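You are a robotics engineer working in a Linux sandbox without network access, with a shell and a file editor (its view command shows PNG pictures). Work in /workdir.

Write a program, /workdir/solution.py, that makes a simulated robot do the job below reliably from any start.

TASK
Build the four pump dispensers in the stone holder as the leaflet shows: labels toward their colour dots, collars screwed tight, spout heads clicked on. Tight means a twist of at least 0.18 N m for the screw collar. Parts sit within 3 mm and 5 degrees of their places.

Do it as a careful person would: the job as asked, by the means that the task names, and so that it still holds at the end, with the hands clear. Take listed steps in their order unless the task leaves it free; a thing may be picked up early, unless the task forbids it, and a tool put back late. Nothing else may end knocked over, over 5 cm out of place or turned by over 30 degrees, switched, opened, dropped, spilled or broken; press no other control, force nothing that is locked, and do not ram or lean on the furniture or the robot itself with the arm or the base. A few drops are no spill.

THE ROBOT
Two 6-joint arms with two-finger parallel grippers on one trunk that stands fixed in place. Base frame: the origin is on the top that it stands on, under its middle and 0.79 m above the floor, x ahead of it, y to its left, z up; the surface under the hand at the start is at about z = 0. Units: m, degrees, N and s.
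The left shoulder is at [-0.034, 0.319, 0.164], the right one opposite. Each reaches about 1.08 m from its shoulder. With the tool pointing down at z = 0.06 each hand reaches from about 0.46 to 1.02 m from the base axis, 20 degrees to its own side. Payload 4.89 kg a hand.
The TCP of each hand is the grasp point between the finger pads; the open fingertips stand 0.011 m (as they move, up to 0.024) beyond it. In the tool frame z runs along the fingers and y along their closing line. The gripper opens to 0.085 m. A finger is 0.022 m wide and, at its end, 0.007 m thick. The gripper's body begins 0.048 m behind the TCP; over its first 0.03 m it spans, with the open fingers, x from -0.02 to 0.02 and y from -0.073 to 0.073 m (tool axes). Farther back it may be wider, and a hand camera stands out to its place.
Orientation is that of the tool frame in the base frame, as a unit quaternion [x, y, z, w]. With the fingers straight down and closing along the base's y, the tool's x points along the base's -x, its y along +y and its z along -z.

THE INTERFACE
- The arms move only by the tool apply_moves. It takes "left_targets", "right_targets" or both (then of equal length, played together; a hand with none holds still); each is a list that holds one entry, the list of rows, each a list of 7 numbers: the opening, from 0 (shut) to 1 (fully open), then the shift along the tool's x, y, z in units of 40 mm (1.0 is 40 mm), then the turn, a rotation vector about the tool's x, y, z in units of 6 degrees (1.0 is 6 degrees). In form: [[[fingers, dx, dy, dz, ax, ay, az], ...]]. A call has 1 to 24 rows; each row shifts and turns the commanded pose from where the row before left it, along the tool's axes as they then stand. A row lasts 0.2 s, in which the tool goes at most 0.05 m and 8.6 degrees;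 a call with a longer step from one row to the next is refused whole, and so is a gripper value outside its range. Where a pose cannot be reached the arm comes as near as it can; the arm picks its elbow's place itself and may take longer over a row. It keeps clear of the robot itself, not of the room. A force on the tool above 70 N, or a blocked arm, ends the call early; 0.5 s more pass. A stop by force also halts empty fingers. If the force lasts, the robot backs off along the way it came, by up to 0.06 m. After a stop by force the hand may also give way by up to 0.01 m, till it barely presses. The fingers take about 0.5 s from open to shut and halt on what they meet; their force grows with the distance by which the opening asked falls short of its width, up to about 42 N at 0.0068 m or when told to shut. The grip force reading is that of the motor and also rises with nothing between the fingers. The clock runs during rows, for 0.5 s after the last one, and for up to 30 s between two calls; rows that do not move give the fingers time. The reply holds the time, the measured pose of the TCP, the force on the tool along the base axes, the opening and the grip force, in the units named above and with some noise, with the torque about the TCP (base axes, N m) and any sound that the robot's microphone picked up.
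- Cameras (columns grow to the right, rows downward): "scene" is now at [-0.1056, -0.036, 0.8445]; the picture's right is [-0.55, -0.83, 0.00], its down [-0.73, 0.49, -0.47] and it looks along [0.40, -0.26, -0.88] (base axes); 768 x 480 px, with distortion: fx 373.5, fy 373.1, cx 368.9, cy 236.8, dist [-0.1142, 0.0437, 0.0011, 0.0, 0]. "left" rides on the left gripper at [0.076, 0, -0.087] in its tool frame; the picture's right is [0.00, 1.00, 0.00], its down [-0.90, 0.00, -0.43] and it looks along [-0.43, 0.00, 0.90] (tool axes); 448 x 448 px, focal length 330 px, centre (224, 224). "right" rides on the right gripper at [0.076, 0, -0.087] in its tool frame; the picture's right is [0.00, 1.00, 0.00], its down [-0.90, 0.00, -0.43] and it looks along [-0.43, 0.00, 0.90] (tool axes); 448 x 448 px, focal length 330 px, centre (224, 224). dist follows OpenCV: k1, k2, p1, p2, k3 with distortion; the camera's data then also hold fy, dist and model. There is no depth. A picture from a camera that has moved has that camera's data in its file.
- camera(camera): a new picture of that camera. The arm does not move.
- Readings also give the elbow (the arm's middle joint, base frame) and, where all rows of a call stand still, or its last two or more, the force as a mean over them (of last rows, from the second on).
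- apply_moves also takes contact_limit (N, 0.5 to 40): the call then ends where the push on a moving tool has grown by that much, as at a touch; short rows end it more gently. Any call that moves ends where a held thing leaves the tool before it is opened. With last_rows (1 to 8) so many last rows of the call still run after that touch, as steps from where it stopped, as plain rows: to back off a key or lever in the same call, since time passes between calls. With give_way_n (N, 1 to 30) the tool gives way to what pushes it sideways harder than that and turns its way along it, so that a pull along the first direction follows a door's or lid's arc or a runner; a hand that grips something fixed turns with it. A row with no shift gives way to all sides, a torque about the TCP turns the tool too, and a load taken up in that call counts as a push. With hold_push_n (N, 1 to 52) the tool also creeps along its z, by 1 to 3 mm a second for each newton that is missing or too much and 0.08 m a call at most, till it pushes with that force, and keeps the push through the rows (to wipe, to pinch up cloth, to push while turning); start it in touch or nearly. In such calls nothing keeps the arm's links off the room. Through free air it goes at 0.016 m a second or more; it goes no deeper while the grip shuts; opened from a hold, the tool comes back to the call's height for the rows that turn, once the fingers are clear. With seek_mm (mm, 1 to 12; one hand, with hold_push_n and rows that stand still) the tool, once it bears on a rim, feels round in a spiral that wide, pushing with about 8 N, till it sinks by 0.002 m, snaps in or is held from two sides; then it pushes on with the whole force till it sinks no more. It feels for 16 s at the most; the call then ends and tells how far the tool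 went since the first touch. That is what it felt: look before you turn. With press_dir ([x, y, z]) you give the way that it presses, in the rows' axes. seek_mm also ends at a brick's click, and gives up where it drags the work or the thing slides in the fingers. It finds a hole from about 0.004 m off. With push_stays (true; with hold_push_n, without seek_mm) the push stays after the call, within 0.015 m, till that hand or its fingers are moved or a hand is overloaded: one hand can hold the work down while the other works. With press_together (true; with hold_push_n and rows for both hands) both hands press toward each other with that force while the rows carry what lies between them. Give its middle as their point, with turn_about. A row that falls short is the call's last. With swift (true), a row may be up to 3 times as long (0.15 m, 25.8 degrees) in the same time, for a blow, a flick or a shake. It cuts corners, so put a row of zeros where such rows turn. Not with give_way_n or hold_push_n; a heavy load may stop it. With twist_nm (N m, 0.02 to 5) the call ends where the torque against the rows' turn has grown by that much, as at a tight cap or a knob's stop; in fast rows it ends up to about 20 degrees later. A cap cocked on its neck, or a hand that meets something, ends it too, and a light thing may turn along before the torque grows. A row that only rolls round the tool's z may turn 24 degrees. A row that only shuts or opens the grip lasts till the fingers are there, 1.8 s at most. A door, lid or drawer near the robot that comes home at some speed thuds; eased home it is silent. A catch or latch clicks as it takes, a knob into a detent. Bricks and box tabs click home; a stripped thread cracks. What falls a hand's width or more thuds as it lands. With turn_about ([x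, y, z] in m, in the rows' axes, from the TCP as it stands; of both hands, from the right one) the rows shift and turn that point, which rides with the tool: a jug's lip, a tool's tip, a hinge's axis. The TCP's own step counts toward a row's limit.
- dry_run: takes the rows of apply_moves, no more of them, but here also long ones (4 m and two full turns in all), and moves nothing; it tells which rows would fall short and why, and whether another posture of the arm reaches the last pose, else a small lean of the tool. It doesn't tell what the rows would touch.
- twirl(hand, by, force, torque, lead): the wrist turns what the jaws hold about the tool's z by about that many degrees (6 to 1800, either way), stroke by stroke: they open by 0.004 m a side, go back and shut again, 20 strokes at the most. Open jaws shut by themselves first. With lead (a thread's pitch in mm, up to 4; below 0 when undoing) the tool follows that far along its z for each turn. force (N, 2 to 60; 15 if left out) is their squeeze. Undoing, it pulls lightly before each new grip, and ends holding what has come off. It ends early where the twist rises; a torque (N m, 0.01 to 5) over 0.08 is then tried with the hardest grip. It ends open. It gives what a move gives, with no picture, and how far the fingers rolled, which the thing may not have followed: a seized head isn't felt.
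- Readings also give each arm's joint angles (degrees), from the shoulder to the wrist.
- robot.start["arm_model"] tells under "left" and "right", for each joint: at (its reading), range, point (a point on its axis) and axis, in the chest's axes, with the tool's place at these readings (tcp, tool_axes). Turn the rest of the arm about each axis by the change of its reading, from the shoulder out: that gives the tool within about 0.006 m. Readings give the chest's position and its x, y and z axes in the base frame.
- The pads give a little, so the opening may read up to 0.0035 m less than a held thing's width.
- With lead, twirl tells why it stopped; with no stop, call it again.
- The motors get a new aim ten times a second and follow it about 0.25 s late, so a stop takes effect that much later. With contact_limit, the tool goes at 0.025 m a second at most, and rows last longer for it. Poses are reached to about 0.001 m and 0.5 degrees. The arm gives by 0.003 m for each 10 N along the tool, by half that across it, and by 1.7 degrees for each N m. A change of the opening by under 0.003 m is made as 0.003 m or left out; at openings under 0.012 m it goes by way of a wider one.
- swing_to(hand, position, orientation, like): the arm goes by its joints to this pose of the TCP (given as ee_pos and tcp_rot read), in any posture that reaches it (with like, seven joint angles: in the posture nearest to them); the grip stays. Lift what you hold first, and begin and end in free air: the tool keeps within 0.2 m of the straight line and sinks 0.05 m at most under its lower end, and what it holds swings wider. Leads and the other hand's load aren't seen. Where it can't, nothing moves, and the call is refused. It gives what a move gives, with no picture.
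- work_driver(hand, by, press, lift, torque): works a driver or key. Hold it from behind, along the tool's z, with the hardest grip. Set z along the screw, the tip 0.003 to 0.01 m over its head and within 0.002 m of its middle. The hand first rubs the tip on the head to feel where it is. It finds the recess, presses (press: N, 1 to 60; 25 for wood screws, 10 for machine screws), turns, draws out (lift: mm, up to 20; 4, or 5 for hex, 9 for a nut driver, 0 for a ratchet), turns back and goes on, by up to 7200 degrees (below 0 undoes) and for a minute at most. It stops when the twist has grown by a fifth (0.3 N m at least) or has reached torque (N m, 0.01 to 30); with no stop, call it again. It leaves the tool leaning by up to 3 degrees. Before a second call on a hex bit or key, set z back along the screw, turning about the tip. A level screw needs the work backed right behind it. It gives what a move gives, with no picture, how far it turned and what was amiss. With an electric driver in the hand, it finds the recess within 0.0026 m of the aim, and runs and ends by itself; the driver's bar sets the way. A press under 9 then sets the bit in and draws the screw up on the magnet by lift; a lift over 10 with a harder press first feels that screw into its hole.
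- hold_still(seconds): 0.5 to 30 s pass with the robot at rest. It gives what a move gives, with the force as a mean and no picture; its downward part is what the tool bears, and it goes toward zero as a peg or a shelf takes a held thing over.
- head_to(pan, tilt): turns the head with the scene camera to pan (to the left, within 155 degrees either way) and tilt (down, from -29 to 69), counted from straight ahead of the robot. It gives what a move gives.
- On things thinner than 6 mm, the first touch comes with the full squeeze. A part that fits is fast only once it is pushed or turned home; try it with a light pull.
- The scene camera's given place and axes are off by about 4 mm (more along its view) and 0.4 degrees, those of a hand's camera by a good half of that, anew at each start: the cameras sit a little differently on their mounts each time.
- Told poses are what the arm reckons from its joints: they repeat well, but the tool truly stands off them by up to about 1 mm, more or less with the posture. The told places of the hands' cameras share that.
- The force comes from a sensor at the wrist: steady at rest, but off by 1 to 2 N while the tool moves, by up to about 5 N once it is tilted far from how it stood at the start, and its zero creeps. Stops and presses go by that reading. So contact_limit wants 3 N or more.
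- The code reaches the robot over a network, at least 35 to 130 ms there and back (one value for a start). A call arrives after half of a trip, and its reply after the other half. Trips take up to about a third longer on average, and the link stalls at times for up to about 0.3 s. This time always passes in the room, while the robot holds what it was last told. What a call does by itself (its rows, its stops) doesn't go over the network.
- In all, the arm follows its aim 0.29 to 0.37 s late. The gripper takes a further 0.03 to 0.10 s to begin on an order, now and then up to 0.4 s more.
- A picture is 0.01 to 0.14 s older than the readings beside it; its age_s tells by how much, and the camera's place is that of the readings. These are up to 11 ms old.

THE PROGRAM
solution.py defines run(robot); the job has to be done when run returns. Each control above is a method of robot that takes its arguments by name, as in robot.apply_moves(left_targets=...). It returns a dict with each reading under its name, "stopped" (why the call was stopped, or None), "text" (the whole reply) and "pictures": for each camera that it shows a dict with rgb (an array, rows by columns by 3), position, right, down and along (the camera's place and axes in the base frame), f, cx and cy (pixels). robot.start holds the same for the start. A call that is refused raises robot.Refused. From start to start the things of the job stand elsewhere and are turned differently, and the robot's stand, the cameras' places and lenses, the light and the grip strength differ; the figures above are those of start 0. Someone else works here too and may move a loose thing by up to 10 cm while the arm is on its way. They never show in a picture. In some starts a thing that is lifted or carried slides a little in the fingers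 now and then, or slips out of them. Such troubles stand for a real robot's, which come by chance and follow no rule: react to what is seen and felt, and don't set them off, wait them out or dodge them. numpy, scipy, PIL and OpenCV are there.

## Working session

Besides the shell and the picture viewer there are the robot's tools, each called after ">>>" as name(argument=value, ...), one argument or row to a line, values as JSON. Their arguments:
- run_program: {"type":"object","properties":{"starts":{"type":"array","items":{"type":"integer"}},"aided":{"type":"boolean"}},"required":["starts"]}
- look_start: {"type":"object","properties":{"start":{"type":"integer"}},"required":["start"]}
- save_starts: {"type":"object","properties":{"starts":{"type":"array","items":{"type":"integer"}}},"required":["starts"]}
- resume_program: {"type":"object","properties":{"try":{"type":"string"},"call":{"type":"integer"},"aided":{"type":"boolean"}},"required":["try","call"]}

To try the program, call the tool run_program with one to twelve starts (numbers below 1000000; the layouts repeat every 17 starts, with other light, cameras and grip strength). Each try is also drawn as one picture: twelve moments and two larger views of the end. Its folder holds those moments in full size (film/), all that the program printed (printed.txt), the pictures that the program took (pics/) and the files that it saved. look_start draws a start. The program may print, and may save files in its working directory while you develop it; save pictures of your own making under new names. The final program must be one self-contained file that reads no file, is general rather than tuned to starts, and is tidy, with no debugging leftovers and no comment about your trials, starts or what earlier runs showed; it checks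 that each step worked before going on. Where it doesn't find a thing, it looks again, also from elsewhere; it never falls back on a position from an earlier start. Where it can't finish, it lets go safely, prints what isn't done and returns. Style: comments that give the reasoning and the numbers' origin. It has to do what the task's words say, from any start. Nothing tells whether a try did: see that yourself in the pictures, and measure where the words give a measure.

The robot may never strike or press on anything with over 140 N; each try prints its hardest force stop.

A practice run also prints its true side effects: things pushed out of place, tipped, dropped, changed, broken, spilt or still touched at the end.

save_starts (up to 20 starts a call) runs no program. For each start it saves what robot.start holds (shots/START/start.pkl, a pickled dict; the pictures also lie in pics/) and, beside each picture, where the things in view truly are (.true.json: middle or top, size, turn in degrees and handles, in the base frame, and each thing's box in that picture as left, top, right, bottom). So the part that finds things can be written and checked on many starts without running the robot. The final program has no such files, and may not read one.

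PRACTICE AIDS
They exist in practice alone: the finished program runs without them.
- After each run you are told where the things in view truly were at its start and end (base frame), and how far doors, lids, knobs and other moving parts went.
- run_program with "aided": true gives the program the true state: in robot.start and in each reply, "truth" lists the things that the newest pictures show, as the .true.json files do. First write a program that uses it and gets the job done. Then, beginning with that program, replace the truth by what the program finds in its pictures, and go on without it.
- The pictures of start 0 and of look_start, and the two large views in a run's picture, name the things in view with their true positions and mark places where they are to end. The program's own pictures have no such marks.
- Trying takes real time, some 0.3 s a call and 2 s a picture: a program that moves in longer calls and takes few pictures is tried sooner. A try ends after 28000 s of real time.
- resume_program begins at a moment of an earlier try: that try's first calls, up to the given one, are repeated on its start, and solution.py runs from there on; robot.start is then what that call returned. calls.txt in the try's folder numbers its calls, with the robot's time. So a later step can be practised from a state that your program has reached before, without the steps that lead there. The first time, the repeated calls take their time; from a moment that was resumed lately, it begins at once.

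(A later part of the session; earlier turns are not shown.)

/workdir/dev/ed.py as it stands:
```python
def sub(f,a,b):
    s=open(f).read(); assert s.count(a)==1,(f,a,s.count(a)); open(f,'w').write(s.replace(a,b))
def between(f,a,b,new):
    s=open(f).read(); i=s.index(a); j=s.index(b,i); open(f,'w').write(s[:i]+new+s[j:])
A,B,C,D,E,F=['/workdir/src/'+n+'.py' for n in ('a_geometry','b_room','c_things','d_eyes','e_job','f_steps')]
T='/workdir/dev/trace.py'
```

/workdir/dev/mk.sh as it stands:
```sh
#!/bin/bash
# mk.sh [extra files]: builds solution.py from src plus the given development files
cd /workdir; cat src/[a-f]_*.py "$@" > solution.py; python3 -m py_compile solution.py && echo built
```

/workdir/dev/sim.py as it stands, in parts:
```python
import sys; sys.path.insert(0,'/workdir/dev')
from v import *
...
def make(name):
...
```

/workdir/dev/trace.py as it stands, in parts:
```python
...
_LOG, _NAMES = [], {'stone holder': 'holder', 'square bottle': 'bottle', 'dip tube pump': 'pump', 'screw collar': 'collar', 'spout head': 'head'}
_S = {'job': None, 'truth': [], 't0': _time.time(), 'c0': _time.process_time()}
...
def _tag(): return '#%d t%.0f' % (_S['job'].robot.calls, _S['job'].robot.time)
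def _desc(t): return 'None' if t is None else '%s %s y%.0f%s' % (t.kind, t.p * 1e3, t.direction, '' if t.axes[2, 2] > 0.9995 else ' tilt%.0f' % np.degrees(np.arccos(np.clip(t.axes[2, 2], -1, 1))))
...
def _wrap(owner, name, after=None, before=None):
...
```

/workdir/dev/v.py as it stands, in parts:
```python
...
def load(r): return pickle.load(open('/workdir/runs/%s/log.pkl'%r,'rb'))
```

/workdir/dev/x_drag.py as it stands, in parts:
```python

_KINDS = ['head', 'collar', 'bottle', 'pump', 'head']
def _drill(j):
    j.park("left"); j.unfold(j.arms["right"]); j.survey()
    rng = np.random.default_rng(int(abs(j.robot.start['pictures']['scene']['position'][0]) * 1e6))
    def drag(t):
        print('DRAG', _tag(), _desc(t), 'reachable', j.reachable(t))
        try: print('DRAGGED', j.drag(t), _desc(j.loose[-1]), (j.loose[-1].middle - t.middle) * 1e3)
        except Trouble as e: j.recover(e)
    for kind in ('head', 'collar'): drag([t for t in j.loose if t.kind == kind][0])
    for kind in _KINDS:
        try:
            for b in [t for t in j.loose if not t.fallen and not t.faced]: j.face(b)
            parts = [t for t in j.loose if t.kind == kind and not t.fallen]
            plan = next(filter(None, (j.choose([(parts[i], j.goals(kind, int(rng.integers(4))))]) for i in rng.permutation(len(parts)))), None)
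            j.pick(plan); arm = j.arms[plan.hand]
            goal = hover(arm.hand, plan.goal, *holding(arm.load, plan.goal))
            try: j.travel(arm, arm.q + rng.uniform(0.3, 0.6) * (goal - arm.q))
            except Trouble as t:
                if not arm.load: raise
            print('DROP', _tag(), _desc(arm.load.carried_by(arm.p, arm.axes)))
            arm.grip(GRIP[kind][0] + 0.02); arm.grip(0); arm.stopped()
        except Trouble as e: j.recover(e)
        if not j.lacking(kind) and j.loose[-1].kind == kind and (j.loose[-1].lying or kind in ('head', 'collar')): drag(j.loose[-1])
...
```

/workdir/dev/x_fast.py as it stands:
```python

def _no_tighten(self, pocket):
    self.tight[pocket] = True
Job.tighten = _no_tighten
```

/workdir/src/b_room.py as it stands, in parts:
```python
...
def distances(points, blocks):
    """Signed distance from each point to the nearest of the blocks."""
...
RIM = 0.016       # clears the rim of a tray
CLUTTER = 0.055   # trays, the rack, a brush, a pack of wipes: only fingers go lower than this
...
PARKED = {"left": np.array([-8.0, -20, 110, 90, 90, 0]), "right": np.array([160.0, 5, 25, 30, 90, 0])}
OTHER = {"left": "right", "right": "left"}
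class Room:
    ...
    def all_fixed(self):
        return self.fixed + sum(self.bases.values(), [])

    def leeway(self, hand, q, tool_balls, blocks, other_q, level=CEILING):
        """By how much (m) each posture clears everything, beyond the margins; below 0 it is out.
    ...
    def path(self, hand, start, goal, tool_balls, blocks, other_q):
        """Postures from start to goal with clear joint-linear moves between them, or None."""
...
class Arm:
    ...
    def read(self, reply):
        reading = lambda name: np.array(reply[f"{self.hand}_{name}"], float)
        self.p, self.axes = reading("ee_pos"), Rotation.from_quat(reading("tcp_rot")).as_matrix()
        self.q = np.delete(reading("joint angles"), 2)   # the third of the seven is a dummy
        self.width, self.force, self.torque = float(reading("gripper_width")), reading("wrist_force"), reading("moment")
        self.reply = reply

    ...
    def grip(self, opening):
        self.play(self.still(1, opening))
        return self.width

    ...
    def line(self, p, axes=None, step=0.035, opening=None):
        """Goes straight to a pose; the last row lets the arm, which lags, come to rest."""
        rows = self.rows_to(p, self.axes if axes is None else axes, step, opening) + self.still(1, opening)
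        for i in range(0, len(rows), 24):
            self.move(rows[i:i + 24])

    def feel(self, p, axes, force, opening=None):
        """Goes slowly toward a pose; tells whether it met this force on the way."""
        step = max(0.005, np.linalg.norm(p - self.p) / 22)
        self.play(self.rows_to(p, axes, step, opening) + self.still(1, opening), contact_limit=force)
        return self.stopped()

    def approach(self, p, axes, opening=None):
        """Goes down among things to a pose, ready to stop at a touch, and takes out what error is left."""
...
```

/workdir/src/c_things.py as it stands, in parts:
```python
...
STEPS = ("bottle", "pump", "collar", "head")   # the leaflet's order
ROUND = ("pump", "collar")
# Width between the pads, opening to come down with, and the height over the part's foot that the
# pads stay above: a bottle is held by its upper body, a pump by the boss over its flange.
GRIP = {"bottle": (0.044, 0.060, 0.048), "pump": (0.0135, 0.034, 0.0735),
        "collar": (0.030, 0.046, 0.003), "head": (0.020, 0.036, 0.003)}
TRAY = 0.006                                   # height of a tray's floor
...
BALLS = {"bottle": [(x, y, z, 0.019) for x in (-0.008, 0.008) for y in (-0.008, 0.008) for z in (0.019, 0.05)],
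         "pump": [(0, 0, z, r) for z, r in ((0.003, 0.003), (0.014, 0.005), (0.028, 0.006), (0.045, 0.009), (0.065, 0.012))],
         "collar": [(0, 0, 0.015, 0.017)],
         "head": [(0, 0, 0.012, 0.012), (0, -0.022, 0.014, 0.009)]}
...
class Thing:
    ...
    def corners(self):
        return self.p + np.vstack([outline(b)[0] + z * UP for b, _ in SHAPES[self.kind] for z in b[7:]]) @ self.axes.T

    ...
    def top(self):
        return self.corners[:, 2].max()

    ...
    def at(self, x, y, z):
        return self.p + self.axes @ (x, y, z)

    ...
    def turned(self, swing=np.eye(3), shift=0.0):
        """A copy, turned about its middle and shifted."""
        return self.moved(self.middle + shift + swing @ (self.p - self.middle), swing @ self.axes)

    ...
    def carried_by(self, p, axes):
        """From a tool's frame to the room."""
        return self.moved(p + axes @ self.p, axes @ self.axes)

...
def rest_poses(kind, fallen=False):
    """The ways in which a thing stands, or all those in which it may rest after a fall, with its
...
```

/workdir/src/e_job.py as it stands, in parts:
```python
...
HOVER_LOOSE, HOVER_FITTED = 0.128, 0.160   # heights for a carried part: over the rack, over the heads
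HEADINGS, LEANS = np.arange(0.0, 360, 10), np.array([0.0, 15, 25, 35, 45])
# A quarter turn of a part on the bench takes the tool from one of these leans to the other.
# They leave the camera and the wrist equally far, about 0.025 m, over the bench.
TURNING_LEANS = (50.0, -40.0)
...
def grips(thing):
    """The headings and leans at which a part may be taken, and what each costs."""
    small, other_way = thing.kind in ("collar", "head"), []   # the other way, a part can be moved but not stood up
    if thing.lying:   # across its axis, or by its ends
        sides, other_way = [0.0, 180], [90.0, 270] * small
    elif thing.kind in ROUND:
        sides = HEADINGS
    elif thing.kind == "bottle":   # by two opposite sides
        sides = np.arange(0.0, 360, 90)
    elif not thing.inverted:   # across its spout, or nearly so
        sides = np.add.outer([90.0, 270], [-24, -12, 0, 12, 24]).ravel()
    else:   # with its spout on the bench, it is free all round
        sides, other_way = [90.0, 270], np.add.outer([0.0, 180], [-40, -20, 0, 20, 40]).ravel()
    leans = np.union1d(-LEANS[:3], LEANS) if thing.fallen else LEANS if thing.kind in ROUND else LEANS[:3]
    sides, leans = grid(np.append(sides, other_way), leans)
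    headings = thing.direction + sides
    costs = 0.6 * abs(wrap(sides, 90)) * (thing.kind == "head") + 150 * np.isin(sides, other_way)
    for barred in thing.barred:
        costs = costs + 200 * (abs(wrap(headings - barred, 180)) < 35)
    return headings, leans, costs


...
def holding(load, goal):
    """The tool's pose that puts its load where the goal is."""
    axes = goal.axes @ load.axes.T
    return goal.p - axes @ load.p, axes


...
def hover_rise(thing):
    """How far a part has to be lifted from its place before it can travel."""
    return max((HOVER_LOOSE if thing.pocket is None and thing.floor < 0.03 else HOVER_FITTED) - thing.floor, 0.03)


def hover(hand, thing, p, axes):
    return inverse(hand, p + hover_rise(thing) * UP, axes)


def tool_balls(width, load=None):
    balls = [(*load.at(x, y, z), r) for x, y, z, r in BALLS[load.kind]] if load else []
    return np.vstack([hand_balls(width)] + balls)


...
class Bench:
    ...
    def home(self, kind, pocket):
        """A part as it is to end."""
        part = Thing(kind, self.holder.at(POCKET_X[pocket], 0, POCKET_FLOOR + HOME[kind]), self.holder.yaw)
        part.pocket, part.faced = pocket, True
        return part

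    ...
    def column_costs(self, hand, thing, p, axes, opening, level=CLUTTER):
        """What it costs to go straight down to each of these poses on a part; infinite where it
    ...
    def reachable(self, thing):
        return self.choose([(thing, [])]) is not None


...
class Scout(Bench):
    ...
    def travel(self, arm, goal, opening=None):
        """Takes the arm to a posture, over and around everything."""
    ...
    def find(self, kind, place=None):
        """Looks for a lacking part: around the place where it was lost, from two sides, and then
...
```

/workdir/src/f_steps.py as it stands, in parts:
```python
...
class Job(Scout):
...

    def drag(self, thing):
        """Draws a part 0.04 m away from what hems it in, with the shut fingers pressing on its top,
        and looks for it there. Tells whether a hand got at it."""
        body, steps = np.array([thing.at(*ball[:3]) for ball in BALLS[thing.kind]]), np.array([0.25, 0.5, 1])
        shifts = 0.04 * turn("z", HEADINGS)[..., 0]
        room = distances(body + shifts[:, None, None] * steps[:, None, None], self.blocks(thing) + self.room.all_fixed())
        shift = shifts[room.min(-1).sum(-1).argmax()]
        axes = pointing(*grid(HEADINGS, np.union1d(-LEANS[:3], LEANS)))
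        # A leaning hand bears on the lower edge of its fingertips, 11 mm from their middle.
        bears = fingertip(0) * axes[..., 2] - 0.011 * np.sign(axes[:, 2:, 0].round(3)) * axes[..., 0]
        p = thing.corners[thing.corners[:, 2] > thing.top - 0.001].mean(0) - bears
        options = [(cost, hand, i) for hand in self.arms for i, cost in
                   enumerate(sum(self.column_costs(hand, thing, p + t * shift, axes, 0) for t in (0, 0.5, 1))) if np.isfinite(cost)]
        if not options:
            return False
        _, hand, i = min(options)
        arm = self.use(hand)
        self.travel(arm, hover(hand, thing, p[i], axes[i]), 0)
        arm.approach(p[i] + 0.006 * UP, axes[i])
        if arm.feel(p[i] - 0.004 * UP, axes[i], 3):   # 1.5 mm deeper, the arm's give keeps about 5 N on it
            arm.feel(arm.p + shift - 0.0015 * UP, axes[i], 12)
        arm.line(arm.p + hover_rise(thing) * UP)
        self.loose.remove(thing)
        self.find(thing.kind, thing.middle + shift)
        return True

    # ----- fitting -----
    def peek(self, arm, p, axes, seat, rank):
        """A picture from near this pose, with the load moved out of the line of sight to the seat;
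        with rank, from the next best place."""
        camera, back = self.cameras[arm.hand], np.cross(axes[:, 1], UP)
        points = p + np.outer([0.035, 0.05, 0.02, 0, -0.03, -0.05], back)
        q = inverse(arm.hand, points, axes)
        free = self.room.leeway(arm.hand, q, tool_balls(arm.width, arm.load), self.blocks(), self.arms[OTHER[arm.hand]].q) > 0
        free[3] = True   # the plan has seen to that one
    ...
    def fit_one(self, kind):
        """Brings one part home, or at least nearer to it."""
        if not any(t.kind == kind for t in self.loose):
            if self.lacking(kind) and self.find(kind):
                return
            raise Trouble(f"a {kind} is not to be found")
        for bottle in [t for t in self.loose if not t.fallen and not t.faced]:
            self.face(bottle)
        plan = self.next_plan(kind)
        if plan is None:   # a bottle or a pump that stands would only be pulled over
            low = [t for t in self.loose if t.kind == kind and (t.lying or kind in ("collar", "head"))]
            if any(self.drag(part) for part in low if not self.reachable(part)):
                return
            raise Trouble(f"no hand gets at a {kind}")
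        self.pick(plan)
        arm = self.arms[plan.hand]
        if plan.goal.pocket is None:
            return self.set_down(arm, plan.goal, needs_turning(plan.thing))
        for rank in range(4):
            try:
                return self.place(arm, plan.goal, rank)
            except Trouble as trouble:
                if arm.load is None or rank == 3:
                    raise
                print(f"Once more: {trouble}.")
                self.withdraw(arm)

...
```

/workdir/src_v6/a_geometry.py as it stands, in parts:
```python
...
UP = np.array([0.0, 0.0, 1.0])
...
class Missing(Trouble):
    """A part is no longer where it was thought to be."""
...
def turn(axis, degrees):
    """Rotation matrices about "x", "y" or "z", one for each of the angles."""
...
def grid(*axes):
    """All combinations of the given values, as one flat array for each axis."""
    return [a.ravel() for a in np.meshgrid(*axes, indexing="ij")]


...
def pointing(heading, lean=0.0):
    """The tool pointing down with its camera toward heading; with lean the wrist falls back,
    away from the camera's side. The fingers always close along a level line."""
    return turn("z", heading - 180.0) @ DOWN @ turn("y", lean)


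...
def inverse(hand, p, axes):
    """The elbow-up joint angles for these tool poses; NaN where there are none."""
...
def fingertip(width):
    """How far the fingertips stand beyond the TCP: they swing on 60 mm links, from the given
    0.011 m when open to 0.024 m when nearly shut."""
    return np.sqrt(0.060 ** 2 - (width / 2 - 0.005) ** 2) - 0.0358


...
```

```bash
cd /workdir; for r in 033_start15 033_start5; do echo == $r; sed -n '/^DRAG/,$p' runs/$r/printed.txt | awk '/^DRAG /{p=1} /^PICK/{p=0} p||/^DROP|^Trouble/' | grep -v "^      \(head\|collar\|pump\|bottle\)\|search\|measure\|TRUE" | cut -c1-150; done
```

```text
== 033_start15
DRAG #18 t75 head [ 206.1 -299.9    0.6] y-65 reachable True
    feel #20 t86 False off [ 0.1 -1.1  0.3] f [ 0.1  0.7 -0.1] w 0.0
    feel #22 t88 True off [-0.   0.1  4. ] f [0.5 0.1 0.7] w 0.0
    feel #23 t91 False off [0.8 0.9 1.9] f [1.5 3.  4.9] w 0.0
  EXAMINE #30 t120 head [ 226.3 -304.4    3.6] y-61 tilt8 -> head [ 224.2 -304.     0. ] y-64 fallen False sc 0.82 ERR [-0.8 -0.4 -0. ] -1
DRAGGED True head [ 224.2 -304.     0. ] y-64 [18.1 -4.1 -0.6]
DRAG #30 t120 collar [ 255.4 -446.9    5.9] y0 reachable True
    feel #32 t152 False off [-0.   0.1 -0.7] f [0.2 0.4 0.4] w 0.0
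    feel #34 t154 True off [-0.1  0.1  3.3] f [0.4 0.4 1.6] w 0.0
    feel #35 t156 True off [-11.9 -15.1   2.6] f [-0.4  1.5  3. ] w 0.0
  EXAMINE #42 t178 collar [ 256.9 -445.8    4.3] y0 tilt5 -> collar [ 257.4 -442.5    6. ] y53 fallen False sc 0.74 ERR [-0.6 -0.5 -0.5]
DRAGGED True collar [ 257.4 -442.5    6. ] y53 [2.1 4.4 0.1]
DROP #54 t214 head [ 231.9 -227.9  150.6] y-22
Trouble: a head slipped out of the fingers.
DRAG #65 t246 head [ 276.2 -266.7    0. ] y78 reachable True
    feel #67 t274 False off [-0.5  0.4  0.2] f [ 0.2 -0.1  0. ] w 0.0
    feel #69 t277 True off [-0.  -0.1  4.5] f [ 0.4 -0.6  0.9] w 0.0
    feel #70 t280 False off [ 0.6 -0.4  2.1] f [1.1 0.  4.2] w 0.0
  EXAMINE #77 t303 head [ 278.3 -281.1    4.6] y78 tilt5 -> head [ 279.  -280.4    0. ] y79 fallen False sc 0.81 ERR [-0.2 -1.3  0. ] -0
DRAGGED True head [ 279.  -280.4    0. ] y79 [  2.8 -13.7   0. ]
DROP #92 t356 collar [ 393.7 -327.7  149.3] y33
Trouble: a collar slipped out of the fingers.
DRAG #103 t375 collar [ 317.5 -299.3   17.6] y-141 tilt178 reachable True
    feel #105 t395 False off [ 0.3  0.2 -0. ] f [ 0.2 -0.4  0.4] w 0.0
    feel #107 t398 True off [-1.  -0.4  3.4] f [1.2 0.  1.6] w 0.0
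    feel #108 t399 True off [-18.6  22.    1.4] f [-0.6 -1.3  5.3] w 0.0
  EXAMINE #115 t415 collar [ 318.6 -298.1    0.3] y0 tilt17 -> collar [ 318.5 -301.7   17.5] y-0 tilt178 fallen True sc 0.92 ERR [ 0.6 -0.   0. ] true
DRAGGED True collar [ 318.5 -301.7   17.5] y-0 tilt178 [ 1.3 -2.4 -0.1]
DROP #127 t452 bottle [400.2 -87.8 149.1] y-45
Trouble: a bottle slipped out of the fingers.
DRAG #138 t479 bottle [395.5 -62.7  34.2] y-87 tilt91 reachable False
    feel #142 t527 False off [ 0.9 -0.1  0.9] f [-0.2  0.1  1.4] w 0.0
    feel #144 t529 True off [ 0.4 -0.2 10.8] f [ 0.  -0.7  1. ] w 0.0
    feel #145 t532 False off [-0.  -0.1 -0.2] f [-0.3 -0.2 -0.2] w 0.0
  EXAMINE #152 t551 bottle [414.5   5.8  33.4] y94 tilt88 -> bottle [420.1 -70.2  34.4] y-86 tilt95 fallen True sc 0.76 ERR [0.2 0.1 1.6] 180 truetilt
DRAGGED True bottle [420.1 -70.2  34.4] y-86 tilt95 [24.  -7.7 -3.1]
DROP #166 t613 pump [ 346.4 -381.   166. ] y37
Trouble: a pump slipped out of the fingers.
DRAG #177 t639 pump [ 330.4 -398.5    2.4] y151 tilt82 reachable True
    feel #181 t677 False off [ 0.8 -0.7  1.1] f [ 0.5 -0.1  0.1] w 0.0
    feel #183 t679 True off [0.1 0.4 3.8] f [ 0.2 -0.2  1.1] w 0.0
    feel #184 t682 False off [-0.5  0.2 -0.2] f [ 0.3 -0.5 -0.1] w 0.0
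  EXAMINE #191 t708 pump [ 323.  -395.6    4.1] y151 tilt83 -> pump [ 323.7 -395.3    4.2] y151 tilt84 fallen True sc 0.78 ERR [-0.6 -0.6  0.8] trueti
DRAGGED True pump [ 323.7 -395.3    4.2] y151 tilt84 [-6.9  3.3  0.5]
Trouble: a head is not where it was.
DRAG #202 t761 head [ 256.7 -275.7    0. ] y106 reachable True
    feel #204 t787 False off [-0.5 -0.  -0.1] f [ 0.4 -0.2  0.6] w 0.0
    feel #206 t789 True off [-0.1  0.7  4.8] f [ 0.  -0.7  0.6] w 0.0
    feel #207 t792 False off [-0.1  0.2 -0.3] f [ 0.4 -0.3  0.1] w 0.0
  EXAMINE #214 t818 head [ 247.7 -280.3    2.3] y121 -> head [ 248.  -279.5    0. ] y121 fallen False sc 0.78 ERR [-0.5 -0.3 -0. ] 0
DRAGGED True head [ 248.  -279.5    0. ] y121 [-8.7 -3.9  0. ]
Not done: no bottle in place 1; no pump in place 1; no collar in place 1; no head in place 1; no bottle in place 2; no pump in place 2; no collar in p
END #218 t842 cpu 463 real 934
== 033_start5
DRAG #17 t68 head [282.  156.3   5.4] y39 reachable True
    feel #19 t84 False off [-0.2 -0.8  0. ] f [ 0.  -0.2  0.4] w 0.0
    feel #21 t86 True off [ 0.  -0.1  4.8] f [ 0.1 -0.3  0.7] w 0.0
    feel #22 t89 False off [-0.4  0.3 -0.1] f [0.  0.  0.5] w 0.0
  EXAMINE #29 t119 head [275.  146.6  13.8] y-175 tilt90 -> head [274.4 147.4  16.2] y-173 tilt85 fallen True sc 0.80 ERR [-0.5  0.6  0.4] 17 truetilt
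DRAGGED True head [274.4 147.4  16.2] y-173 tilt85 [-17.4 -10.1   1.6]
DRAG #29 t119 collar [ 231.1 -445.8    2.4] y0 reachable True
    feel #33 t168 False off [ 0.1 -0.4  0.4] f [-0.3  1.   1. ] w 0.0
    feel #35 t171 False off [-0.4  0.7 -0. ] f [-0.2  1.4  0.4] w 0.0
  EXAMINE #43 t189 collar [ 232.7 -445.3   -0.5] y-0 tilt7 -> collar [ 231.5 -446.5    0. ] y-1 fallen False sc 0.89 ERR [-0.5  0.5 -0.5]
DRAGGED True collar [ 231.5 -446.5    0. ] y-1 [ 0.4 -0.8 -2.4]
DROP #58 t231 head [301.1 -19.7 165.4] y41 tilt5
Trouble: a head slipped out of the fingers.
DRAG #69 t257 head [284.1  22.2  22.4] y12 tilt158 reachable True
    feel #71 t288 False off [-0.  -1.1 -0.6] f [-0.5  0.1  0.9] w 0.0
    feel #73 t290 True off [0.1 0.2 4.9] f [0.  0.6 1.1] w 0.0
    feel #74 t292 False off [0.5 0.5 0. ] f [0.  1.1 0.4] w 0.0
  EXAMINE #81 t315 head [315.    4.8  12.9] y104 tilt88 -> head [315.7   5.4   9.8] y104 tilt88 fallen True sc 0.82 ERR [ 0.8 -0.5  1. ] -14 truetilt 
DRAGGED True head [315.7   5.4   9.8] y104 tilt88 [ 28.4 -10.9  -3. ]
DROP #94 t357 collar [ 385.5 -323.9  144.3] y32
Trouble: a collar slipped out of the fingers.
DRAG #109 t388 collar [ 352.9 -288.9   22.4] y-0 tilt151 reachable True
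    feel #113 t418 False off [-0.7  1.1  0.4] f [ 0.4 -0.5 -0.3] w 0.0
    feel #115 t421 True off [ 0.3 -1.3  4. ] f [-0.1 -0.2 -0.1] w 0.0
    feel #116 t423 False off [-0.5  0.3  0.1] f [ 0.7 -0.4 -0.1] w 0.0
  EXAMINE #123 t440 collar [ 356.5 -291.9   -0.6] y0 tilt8 -> collar [ 352.4 -288.4   22.4] y27 tilt153 fallen True sc 0.76 ERR [-0.3 -0.3 -0.2] truet
DRAGGED True collar [ 352.4 -288.4   22.4] y27 tilt153 [-0.2  0.6 -0.1]
DROP #136 t477 bottle [358.7   7.2 146.2] y-53
Trouble: a bottle slipped out of the fingers.
DROP #164 t556 pump [ 213.4 -308.5  138.8] y-48 tilt9
Trouble: a pump slipped out of the fingers.
DRAG #175 t585 pump [ 193.6 -310.1   12.1] y145 tilt90 reachable True
    feel #177 t606 False off [ 0.7 -0.  -1.1] f [-0.5  0.  -0.2] w 0.0
    feel #179 t609 True off [-0.3 -0.5  3.3] f [ 0.4 -0.1 -0.1] w 0.0
    feel #180 t611 False off [-0.9 -0.2 -0.3] f [ 0.5 -0.5 -0.7] w 0.0
  EXAMINE #187 t638 pump [ 192.5 -309.4    5.7] y145 tilt84 -> pump [ 192.8 -309.    11.5] y146 tilt90 fallen True sc 0.82 ERR [-0.6  0.3 -0.5] trueti
DRAGGED True pump [ 192.8 -309.    11.5] y146 tilt90 [-1.2  0.4 -0.5]
Trouble: a head is not where it was.
DRAG #199 t687 head [174.1 -20.2   0. ] y-38 reachable True
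    feel #201 t714 False off [ 0.4  0.2 -0.6] f [ 0.6 -1.  -0.2] w 0.0
    feel #203 t716 True off [-0.1  0.1  4.5] f [-0.1 -0.9  0.7] w 0.0
    feel #204 t719 False off [ 0.7 -0.9  1.3] f [ 1.9 -1.1  4. ] w 0.0
  EXAMINE #211 t747 head [142.2 -20.5   2.2] y-37 tilt3 -> head [141.5 -21.7   0. ] y-38 fallen False sc 0.86 (no truth)
DRAGGED True head [141.5 -21.7   0. ] y-38 [-32.6  -1.5   0. ]
Not done: no bottle in place 1; no pump in place 1; no collar in place 1; no head in place 1; no bottle in place 2; no pump in place 2; no collar in p
END #215 t771 cpu 459 real 897
```

```bash
cd /workdir; export OMP_NUM_THREADS=1 OPENBLAS_NUM_THREADS=1; python3 - <<'E'
import sys; sys.path.insert(0,'/workdir/dev')
from ed import *
between(F,"    def drag(self, thing):","    # ----- fitting -----",'''    def way_out(self, thing):
        """The shift by 0.04 m that takes a part best away from everything."""
        body, shifts = np.array([thing.at(*ball[:3]) for ball in BALLS[thing.kind]]), 0.04 * turn("z", HEADINGS)[..., 0]
        blocks = self.blocks(thing) + self.room.all_fixed()
        return shifts[sum(distances(body + t * shifts[:, None], blocks).min(-1) for t in (0.25, 0.5, 1)).argmax()]

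    def drag(self, thing):
        """Gets a part out from where no proper grip is to be had, and looks for it again. A small one
        is pinched anyhow, 6 mm off the pads' middle; a long one is drawn along by the shut fingers
        pressing on its top. Tells whether a hand got at it."""
        shift, small = self.way_out(thing), thing.kind in SMALL
        if small:
            opening, tips = 0.066, np.append((thing.middle + 0.15 * shift)[:2], thing.floor + 0.003)
        else:
            opening, tips = 0, thing.corners[thing.corners[:, 2] > thing.top - 0.001].mean(0)
        axes = pointing(*grid(np.arange(0.0, 360, 5), LEANS))
        p = tips - fingertip(0) * axes[..., 2] + np.outer(0.011 * abs(axes[:, 2, 0]), UP)
        costs = {hand: sum(self.column_costs(hand, thing, p + t * shift, axes, opening) for t in (0, 0.5, 1)) for hand in self.arms}
        hand = min(costs, key=lambda hand: costs[hand].min())
        if not np.isfinite(costs[hand]).any():
            return False
        arm, p, axes = self.use(hand), p[costs[hand].argmin()], axes[costs[hand].argmin()]
        self.travel(arm, hover(hand, thing, p, axes), opening)
        arm.approach(p + (thing.top - tips[2] + 0.006) * UP, axes)
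        if small:
            arm.feel(p, axes, 4)
            arm.grip(0)
            for step in (RIM * UP, shift, -(RIM + TRAY) * UP):
                arm.feel(arm.p + step, axes, 5)
            arm.grip(opening)
        elif arm.feel(p - 0.005 * UP, axes, 3):   # 1.5 mm deeper, the arm's give keeps about 5 N on it
            arm.feel(arm.p + shift - 0.0015 * UP, axes, 12)
        arm.line(arm.p + hover_rise(thing) * UP)
        self.loose.remove(thing)
        self.find(thing.kind, thing.middle + shift)
        return True

''')
sub(F,'(t.lying or kind in ("collar", "head"))','(t.lying or kind in SMALL)')
sub(E,'thing.kind in ("collar", "head"), []','thing.kind in SMALL, []')
sub(C,'ROUND = ("pump", "collar")\n','ROUND, SMALL = ("pump", "collar"), ("collar", "head")\n')
E
cat > tmp/t_drag.py <<'E'
import sys; sys.path.insert(0,'/workdir/dev')
from sim import *
class Stop(Exception): pass
for name in ('s0','s3','s15','s9'):
  job=make(name)
  for k in range(4):
    for kind in ('bottle','pump','collar'): job.built[k][kind]=job.home(kind,k)
  job.loose=[t for t in job.loose if t.kind=='head']
  def use(h): raise Stop()
  job.use=use; rng=np.random.default_rng(0); out=[]
  for kind in ('head','collar','pump','bottle'):
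    res=''
    for n in range(8):
        P=rest_poses(kind,True); P=[t for t in P if t.lying or kind in SMALL]; t=P[rng.integers(len(P))]; side=rng.choice([-1,1])
        if kind in ('pump','bottle'): t=t.turned(turn('z',job.holder.yaw-t.direction+rng.choice([0,180])+rng.normal(0,10)))
        t=t.turned(shift=job.holder.at(rng.uniform(-.1,.1),0,0)-t.floor*UP); nrm=side*job.holder.axes[:,1]
        t=t.turned(shift=nrm*(0.043-((t.corners-job.holder.p)@nrm).min()))
        job.loose=[o for o in job.loose if np.linalg.norm(o.p-t.p)>0.06]+[t]
        if job.reachable(t): res+='R'
        else:
            try: job.drag(t); res+='-'
            except Stop: res+='d'
        job.loose.remove(t)
    out.append(kind+' '+res)
  print(name,out,flush=True)
E
python3 tmp/t_drag.py
```

```text
s0 ['head d-dRddRR', 'collar RR-Rd-dd', 'pump dddddddd', 'bottle dddddddd']
s3 ['head -dR-RR-R', 'collar RRdRd--d', 'pump dddddddd', 'bottle dddddddd']
s15 ['head dddRddRR', 'collar RRdRdddd', 'pump dddddddd', 'bottle dddddddd']
s9 ['head d-dRddRR', 'collar RR-Rdddd', 'pump dddddddd', 'bottle dddddddd']
```

```bash
cd /workdir; export OMP_NUM_THREADS=1 OPENBLAS_NUM_THREADS=1; sed -i 's/thing.middle + 0.15 \* shift/thing.middle + 0.2 * shift/; s/pinched anyhow, 6 mm off/pinched anyhow, 8 mm off/' src/f_steps.py; sed -i "s/for kind in ('head','collar','pump','bottle'):/for kind in ('head','collar'):/; s/range(8):/range(14):/; s/job.drag(t); res+='-'/job.drag(t); res+='-'; print('   ',(t.middle*1e3).round(),t.direction.round(),t.axes[2].round(1),job.way_out(t)@nrm)/" tmp/t_drag.py; python3 tmp/t_drag.py
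```

```text
    [ 231. -246.   10.] 80.0 [ 0.  0. -1.] 0.03996840283101648
    [ 252. -250.   10.] -140.0 [ 0.  0. -1.] 0.03996840283101648
    [ 441. -183.   10.] -60.0 [ 0.  0. -1.] 0.029595808425092348
s0 ['head d-dRddRRdd-Rd-', 'collar dddddRddddRddd']
    [ 342. -175.   10.] -90.0 [1.  0.2 0. ] 0.03999999279011691
    [342. -36.  10.] -160.0 [ 0.  0. -1.] 0.03999999279011691
    [ 342. -159.   10.] 10.0 [0. 0. 1.] 0.03999999279011691
    [ 342. -106.   10.] 10.0 [ 0.  0. -1.] 0.03999999279011691
    [ 342. -226.   10.] -60.0 [ 0.  0. -1.] 0.03999999279011691
    [ 348. -159.   15.] -40.0 [0. 1. 0.] 0.03999999279011691
    [345. -94.  15.] 20.0 [0. 1. 0.] 0.03999999279011691
    [347. -97.  15.] 30.0 [0. 1. 0.] 0.03999999279011691
s3 ['head ddR-RR-RdRR---', 'collar -ddddR--ddRddd']
s15 ['head dddRddRRdddRdd', 'collar dddddRddddRddd']
    [ 213. -293.   10.] 80.0 [ 0.  0. -1.] 0.03998387884875227
    [ 235. -297.   10.] -140.0 [ 0.  0. -1.] 0.03998387884875227
    [ 239. -304.   15.] 20.0 [0. 1. 0.] 0.03998387884875227
s9 ['head d-dRddRRdd-Rdd', 'collar dddddRddddRdd-']
```

```bash
cd /workdir; export OMP_NUM_THREADS=1 OPENBLAS_NUM_THREADS=1; python3 - <<'E'
import sys; sys.path.insert(0,'/workdir/dev')
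from ed import *
sub(F,"np.arange(0.0, 360, 5), LEANS))","np.arange(0.0, 360, 5), ANY_LEANS))")
sub(E,"leans = np.union1d(-LEANS[:3], LEANS) if thing.fallen","leans = ANY_LEANS if thing.fallen")
sub(E,"np.array([0.0, 15, 25, 35, 45])\n","np.array([0.0, 15, 25, 35, 45])\nANY_LEANS = np.append([-25, -15, -8, 8], LEANS)   # for fallen parts; below 0 the camera's side goes down\n")
E
python3 tmp/t_drag.py
```

```text
    [ 231. -246.   10.] 80.0 [ 0.  0. -1.] 0.03996840283101648
    [ 441. -183.   10.] -60.0 [ 0.  0. -1.] 0.029595808425092348
s0 ['head d-dRddRRdddRd-', 'collar dddddRddddRddd']
    [ 342. -175.   10.] -90.0 [1.  0.2 0. ] 0.03999999279011691
    [342. -36.  10.] -160.0 [ 0.  0. -1.] 0.03999999279011691
    [ 342. -159.   10.] 10.0 [0. 0. 1.] 0.03999999279011691
    [ 342. -106.   10.] 10.0 [ 0.  0. -1.] 0.03999999279011691
    [ 342. -226.   10.] -60.0 [ 0.  0. -1.] 0.03999999279011691
    [ 348. -159.   15.] -40.0 [0. 1. 0.] 0.03999999279011691
    [345. -94.  15.] 20.0 [0. 1. 0.] 0.03999999279011691
    [347. -97.  15.] 30.0 [0. 1. 0.] 0.03999999279011691
s3 ['head ddR-RR-RdRR---', 'collar -ddddR--ddRddd']
s15 ['head dddRddRRdddRdd', 'collar dddddRddddRddd']
    [ 213. -293.   10.] 80.0 [ 0.  0. -1.] 0.03998387884875227
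    [ 235. -297.   10.] -140.0 [ 0.  0. -1.] 0.03998387884875227
    [ 239. -304.   15.] 20.0 [0. 1. 0.] 0.03998387884875227
s9 ['head d-dRddRRdd-Rdd', 'collar dddddRddddRdd-']
```

```bash
cd /workdir; export OMP_NUM_THREADS=1 OPENBLAS_NUM_THREADS=1; python3 - <<'E'
import sys; sys.path.insert(0,'/workdir/dev')
from ed import *
between(F,"        costs = {hand: sum(self.column_costs(hand, thing, p + t * shift","        self.travel(arm, hover(hand, thing, p, axes), opening)",'''        options = []
        for hand in self.arms:
            costs = self.column_costs(hand, thing, p, axes, opening)
            for share in (0.3, 0.6, 1):   # of the way out; the more the better
                costs = np.maximum(costs, self.column_costs(hand, thing, p + share * shift, axes, opening))
                options.append((costs.min() - 100 * share, hand, costs.argmin(), share))
        cost, hand, i, share = min(options)
        if not np.isfinite(cost):
            return False
        arm, p, axes, shift = self.use(hand), p[i], axes[i], share * shift
''')
E
python3 tmp/t_drag.py
python3 - <<'E'
s=open('/workdir/dev/x_drag.py').read()
s=s.replace("_KINDS = ['head', 'collar', 'bottle', 'pump', 'head']","_KINDS = ['head', 'collar', 'pump', 'head', 'collar']").replace("    for kind in ('head', 'collar'): drag([t for t in j.loose if t.kind == kind][0])\n","")
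open('/workdir/dev/x_drag.py','w').write(s)
E
cat > dev/x_hem.py <<'E'

# the real flow without screwing; some parts are let fall right beside the holder
_H = {'todo': ['bottle', 'pump', 'collar', 'collar', 'head', 'head'], 'rng': None}
_place0 = Job.place
def _place(j, arm, goal, rank):
    if _H['rng'] is None: _H['rng'] = np.random.default_rng(int(abs(j.robot.start['pictures']['scene']['position'][0]) * 1e6))
    rng = _H['rng']
    if rank == 0 and goal.kind in _H['todo'] and not j.origin.fallen and not getattr(j.origin, 'used', False) and rng.random() < 0.6:
        for _ in range(60):
            side = rng.choice([-1, 1]); gap = {'bottle': 0.04, 'pump': 0.025, 'collar': 0.02, 'head': 0.018}[goal.kind]
            g = goal.turned(turn('z', rng.uniform(0, 360))); g.p = j.holder.at(rng.uniform(-.1, .1), side * (0.043 + gap), 0.0); g.pocket = None
            p, axes = holding(arm.load, g)
            for h in np.arange(0.035, 0.13, 0.015):
                q = inverse(arm.hand, p + np.linspace(h, 0.16, 5)[:, None] * UP, axes)
                if j.room.leeway(arm.hand, q, tool_balls(arm.width + 0.02, arm.load), j.blocks(), PARKED[OTHER[arm.hand]], CLUTTER).min() > 0: break
            else: continue
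            try: j.travel(arm, q[-1])
            except Trouble:
                if arm.load: continue
                raise
            arm.line(p + h * UP, axes); _H['todo'].remove(goal.kind)
            print('DROP', _tag(), _desc(arm.load.carried_by(arm.p, arm.axes)))
            arm.grip(GRIP[goal.kind][0] + 0.02); arm.line(p + 0.16 * UP, axes) if False else None
            lost, arm.load = arm.load.carried_by(arm.p, arm.axes), None
            raise Missing(lost, 'dropped by the drill')
    return _place0(j, arm, goal, rank)
Job.place = _place
_wrap(Job, 'drag', lambda r, j, t: print('DRAGGED', r, _desc(t), '->', _desc(j.loose[-1])), lambda j, t: print('DRAG', _tag(), _desc(t)))
def _show_truth(r, j, kind, place=None):
    print('    TRUE', [(np.rint(np.array(x['centre']) * 1e3).astype(int).tolist(), x['tilt']) for x in _S['truth'] if _NAMES.get(x['name']) == kind])
_wrap(Job, 'find', _show_truth)
E
dev/mk.sh dev/trace.py dev/x_fast.py dev/x_hem.py
```

```text
    [ 441. -183.   10.] -60.0 [ 0.  0. -1.] 0.029595808425092348
s0 ['head dddRddRRdddRd-', 'collar dddddRddddRddd']
s3 ['head ddRdRRdRdRRddd', 'collar dddddRddddRddd']
s15 ['head dddRddRRdddRdd', 'collar dddddRddddRddd']
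    [ 213. -293.   10.] 80.0 [ 0.  0. -1.] 0.03998387884875227
    [ 235. -297.   10.] -140.0 [ 0.  0. -1.] 0.03998387884875227
    [ 239. -304.   15.] 20.0 [0. 1. 0.] 0.03998387884875227
s9 ['head d-dRddRRdd-Rdd', 'collar dddddRddddRdd-']
built
```

>>> run_program(
  starts=[3,16],
  aided=true,
)

```text
start 3: the program ran to its end; ended at 1707 s after 675 calls; force stops 0; side effects: none; picture: runs/034_start3/film.png
truly, at the start (base frame, m): stone holder middle [0.29, -0.13, 0.016], turned -90.0 degrees; square bottle middle [0.411, 0.082, 0.053], turned -89.0 degrees; square bottle middle [0.332, 0.158, 0.053], turned -89.0 degrees; square bottle middle [0.409, 0.16, 0.053], turned -89.0 degrees; square bottle middle [0.334, 0.08, 0.053], turned -89.0 degrees; dip tube pump middle [0.338, -0.393, 0.06], turned -90.0 degrees; dip tube pump middle [0.404, -0.393, 0.06], turned -90.0 degrees; spout head middle [0.254, 0.187, 0.016], turned -142.0 degrees; screw collar middle [0.159, -0.284, 0.009], turned -88.0 degrees; spout head middle [0.228, 0.054, 0.016], turned 116.0 degrees; screw collar middle [0.365, -0.473, 0.009], turned -104.0 degrees; spout head middle [0.174, 0.192, 0.016], turned -149.0 degrees; screw collar middle [0.435, -0.476, 0.009], turned 96.0 degrees; spout head middle [0.202, -0.14, 0.01], turned 119.0 degrees; bottle cap middle [0.559, -0.143, 0.185], turned -88.0 degrees; bottle cap middle [0.561, -0.024, 0.15], turned -87.0 degrees
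truly, at the end (base frame, m): stone holder middle [0.29, -0.13, 0.016], turned -90.0 degrees; square bottle middle [0.289, -0.027, 0.057], turned -90.0 degrees; square bottle middle [0.29, -0.096, 0.057], turned -90.0 degrees; square bottle middle [0.29, -0.164, 0.057], turned -89.0 degrees; square bottle middle [0.289, -0.232, 0.057], turned -91.0 degrees; dip tube pump middle [0.29, -0.233, 0.084], turned -79.0 degrees; screw collar middle [0.29, -0.164, 0.108], turned 153.0 degrees; spout head middle [0.279, -0.027, 0.133], turned -90.0 degrees; screw collar middle [0.289, -0.027, 0.108], turned -66.0 degrees; spout head middle [0.28, -0.233, 0.133], turned -90.0 degrees; screw collar middle [0.289, -0.232, 0.108], turned 92.0 degrees; spout head middle [0.279, -0.164, 0.133], turned -90.0 degrees; screw collar middle [0.29, -0.096, 0.108], turned -44.0 degrees; spout head middle [0.279, -0.096, 0.133], turned -90.0 degrees; flip lid middle [0.535, 0.102, 0.179], turned to -0.0 degrees (shut 0.0, open 150.0); nail brush middle [0.4, 0.27, 0.017], turned -20.0 degrees
truly, parts that move: flip lid turns from 0 (shut) to 150 (open) degrees: -0 at the start, -0 to -0 on the way, -0 at the end
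 t1560 apply_moves ['heard: snap']
    feel #625 t1560 True off [ 0.  -0.6  7.8] f [-0.4  0.3  2.5] w 20.1
    measure pic[157] head moved [-0.1 -0.5  0. ] 0 sc 0.76 ERR [-0.6  0.6 -0.5] 0 truetilt 1
DRAG #628 t1563 head [ 345.3 -213.9    0.8] y-6 tilt5
    feel #632 t1595 False off [0.6 0.3 0.2] f [-0.6  1.8  0.1] w 66.5
    feel #634 t1598 False off [-0.6  0.1 -0.8] f [-0.3  1.5  0.5] w 66.5
    feel #636 t1601 False off [ 0.2  0.2 -0.4] f [-0.6  1.8 -0.9] w 39.9
    feel #637 t1604 False off [ 0.4 -0.2  0.8] f [-1.3  2.1 -0.5] w 39.9
    feel #638 t1606 True off [0.7 0.1 5.6] f [-0.5  1.7  1.1] w 39.9
  search head pic[158] 13s 
      head [ 387.9 -203.1    2.8] y-7 tilt5 sc 0.80
    measure pic[159, 160] head moved [-0.7  0.5 -0.4] 0 sc 0.87 ERR [ 0.5 -0.5  0. ] -0
  EXAMINE #646 t1629 head [ 387.9 -203.1    2.8] y-7 tilt5 -> head [ 388.6 -201.6    0. ] y-6 fallen False sc 0.90 ERR [ 0.5 -0.5  0. ] -0
    TRUE [([279, -27, 133], 1), ([387, -211, 10], 0), ([279, -164, 133], 1), ([279, -96, 133], 1)]
DRAGGED True head [ 345.3 -213.9    0.8] y-6 tilt5 -> head [ 388.6 -201.6    0. ] y-6
PICK #646 t1629 right head [ 388.6 -201.6    0. ] y-6 heading 264 lean 0 cost 2 -> 3 head [ 289.  -230.9  122.5] y-90 cpu 596 real 2015
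    measure pic[161] head moved [ 0.2 -0.1 -0. ] -0 sc 0.92 ERR [ 0.7 -0.6  0. ] -0
    feel #650 t1666 False off [-0.1  0.6  0.4] f [-0.7  1.   0.6] w 36.4
    measure pic[161, 162] head moved [-0.2  0.   0. ] 0 sc 0.90 ERR [ 0.5 -0.6  0. ] -0
    feel #653 t1670 False off [ 0.1 -0.5 -0.1] f [-0.2  1.2  0.2] w 36.4
    feel #655 t1673 False off [ 0.8  0.5 -0.6] f [-0.4  1.   0.5] w 36.4
    in_hand pic163 moved [-0.  -0.1 -0.1] turn [ 0.3  0.6 -0. ] sc 0.78 ERR [ 0.3  0.3 -0. ] 0
    in_hand pic164 moved [-0.  -0.  -0.2] turn [0.1 0.5 0.1] sc 0.79 ERR [ 0.2 -0.8 -0. ] -0 truetilt 1
    measure pic[164] pump moved [ 1.1 -0.7  0. ] 0 sc 0.81 ERR [ 0.6 -0.8 -0. ]
    feel #662 t1686 False off [0.1 0.1 0.8] f [-0.1  1.4  0.6] w 20.1
    in_hand pic165 moved [ 0.1 -0.  -0.1] turn [ 0.1 -0.   0.2] sc 0.74 ERR [ 0.6 -0.7 -0.3] -0 truetilt 1
    feel #665 t1690 False off [-0.1  0.1 -0.5] f [-0.6  1.4 -0.1] w 20.1
    feel #667 t1692 True off [ 0.1 -0.3 15.9] f [-1.1  0.5 -0.6] w 20.1
      #668 t1694 apply_moves ['heard: snap']
    feel #668 t1694 True off [0.9 0.3 8.1] f [0.1 0.9 1.5] w 20.1
    measure pic[166] head moved [ 0.6 -0.1  0. ] 0 sc 0.85 ERR [ 0.1  0.1 -0.5] 0 truetilt 1
All four dispensers are built.
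END #675 t1707 cpu 610 real 2098

start 16: the program ran to its end; ended at 1852 s after 741 calls; force stops 0; side effects: none; picture: runs/034_start16/film.png
truly, at the start (base frame, m): stone holder middle [0.297, -0.242, 0.016], turned -17.0 degrees; square bottle middle [0.42, -0.021, 0.053], turned -90.0 degrees; square bottle middle [0.343, 0.057, 0.053], turned -90.0 degrees; square bottle middle [0.435, 0.065, 0.053], turned 111.0 degrees; square bottle middle [0.343, -0.021, 0.053], turned -90.0 degrees; dip tube pump middle [0.272, -0.493, 0.06], turned -90.0 degrees; dip tube pump middle [0.338, -0.493, 0.06], turned -90.0 degrees; dip tube pump middle [0.404, -0.493, 0.06], turned -90.0 degrees; screw collar middle [0.22, -0.448, 0.015], turned -8.0 degrees; spout head middle [0.239, 0.078, 0.016], turned -156.0 degrees; screw collar middle [0.281, -0.419, 0.015], turned 158.0 degrees; spout head middle [0.194, -0.105, 0.01], turned 21.0 degrees; screw collar middle [0.314, -0.581, 0.009], turned -143.0 degrees; spout head middle [0.18, 0.117, 0.01], turned -59.0 degrees; screw collar middle [0.382, -0.576, 0.009], turned 137.0 degrees; spout head middle [0.204, -0.031, 0.016], turned 131.0 degrees
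truly, at the end (base frame, m): stone holder middle [0.297, -0.242, 0.016], turned -17.0 degrees; square bottle middle [0.199, -0.213, 0.057], turned -17.0 degrees; square bottle middle [0.265, -0.232, 0.057], turned -17.0 degrees; square bottle middle [0.33, -0.253, 0.057], turned -17.0 degrees; square bottle middle [0.396, -0.272, 0.057], turned -17.0 degrees; dip tube pump middle [0.264, -0.233, 0.084], turned -18.0 degrees; screw collar middle [0.199, -0.213, 0.108], turned -135.0 degrees; spout head middle [0.196, -0.223, 0.133], turned -16.0 degrees; screw collar middle [0.265, -0.232, 0.108], turned -150.0 degrees; spout head middle [0.393, -0.282, 0.133], turned -17.0 degrees; screw collar middle [0.396, -0.272, 0.108], turned 94.0 degrees; spout head middle [0.261, -0.242, 0.133], turned -16.0 degrees; screw collar middle [0.33, -0.253, 0.108], turned -164.0 degrees; spout head middle [0.327, -0.264, 0.133], turned -16.0 degrees; spray bottle middle [0.6, 0.5, 0.135], turned -75.0 degrees; face cloth middle [0.341, 0.409, 0.003], its own corners [[0.178, 0.559, 0.004], [0.191, 0.257, 0.004], [0.495, 0.265, 0.003], [0.481, 0.566, 0.006]], 100% lying open
.2] f [0.4 0.3 0.3] w 36.1
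    measure pic[173, 174] head moved [-0.1  0.1  0. ] -1 sc 0.85 ERR [ 0.  -0.3  0. ] -0
    feel #694 t1738 False off [ 0.3  0.6 -0.4] f [0.4 0.1 0.1] w 36.1
    feel #696 t1741 False off [ 0.2  0.5 -0.3] f [0.8 0.1 0.1] w 36.1
  TIDY #698 t1743 [243.2  68.9  32.7]
Trouble: the fingers did not close on a head.
  search head pic[175] 18s 
      head [196.5  31.3   3.9] y-95 tilt2 sc 0.83
    measure pic[176, 177] head moved [-0.   0.1 -0.1] 0 sc 0.91 ERR [ 0.2 -0.8  0. ] 0
  EXAMINE #705 t1772 head [196.5  31.3   3.9] y-95 tilt2 -> head [197.2  32.6   6. ] y-94 fallen False sc 0.87 ERR [ 0.2 -0.8  0. ] 0
    TRUE [([187, 34, 16], 0), ([393, -282, 133], 0), ([261, -242, 133], 0), ([327, -264, 133], 1)]
PICK #705 t1772 left head [197.2  32.6   6. ] y-94 heading -4 lean 0 cost 3 -> 0 head [ 199.4 -213.3  122.5] y-17 cpu 624 real 2193
    measure pic[178] head moved [0.  0.6 0. ] -0 sc 0.88 ERR [ 0.2 -0.2  0. ] 0
    feel #708 t1801 False off [-0.2 -0.5 -0.7] f [0.3 0.  0.2] w 35.6
    measure pic[178, 179] head moved [-0.1 -0.2 -0. ] -0 sc 0.87 ERR [ 0.1 -0.3 -0. ] 0
    feel #711 t1805 False off [-0.8 -0.3  0.3] f [0.4 0.1 0. ] w 35.6
    feel #713 t1808 False off [ 0.7  0.1 -0.4] f [0.6 0.3 0.1] w 35.6
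    in_hand pic180 moved [-0.9  0.1 -0.1] turn [0.2 0.  1.2] sc 0.82 ERR [-0.8 -0.8 -1.1] -0 truetilt 1
    in_hand pic181 moved [ 0.1 -0.1  0. ] turn [ 0.1  0.6 40.3] sc 0.64 ERR [-2.7  1.2 -1.3] -17 truetilt 1
    measure pic[181] pump moved [-0.8 -0.4  0. ] 0 sc 0.81 ERR [-0.4 -0.9 -0. ]
    feel #720 t1820 False off [-0.3 -0.3  0.4] f [0.3 0.1 0.2] w 19.6
    in_hand pic182 moved [-0.  -0.  -0.1] turn [ 0.   0.3 -0.3] sc 0.63 ERR [-2.3 -0.7 -0.9] -17
    feel #723 t1824 False off [-0.2 -0.2 -0.1] f [ 0.2 -0.1  0.1] w 19.6
    feel #724 t1825 True off [ 0.4  0.1 17.8] f [0.1 0.1 0.1] w 19.6
    feel #725 t1826 True off [ 0.7 -1.2 13.8] f [0.3 0.6 0.1] w 19.6
      #726 t1828 apply_moves ['heard: snap']
    feel #726 t1828 False off [-0.3  0.8  7.1] f [ 0.3  0.7 13.6] w 19.6
    measure pic[183] head moved [0.2 0.5 0. ] 17 sc 0.64 ERR [-0.1 -0.3 -0.5] 1 truetilt 1
STRAIGHTEN #729 t1831 head [ 197.9 -213.3  122.5] y1
    measure pic[184] head moved [ 0.1 -0.2  0. ] -1 sc 0.71 ERR [-0.1 -0.5 -0.5] -0 truetilt 1
    feel #732 t1837 False off [-0.1  0.   0.2] f [0.1 0.  0.5] w 36.1
    measure pic[185] head moved [0.6 0.1 0. ] 0 sc 0.73 ERR [-0.3  0.  -0.5] -0 truetilt 1
All four dispensers are built.
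END #741 t1852 cpu 633 real 2276
```

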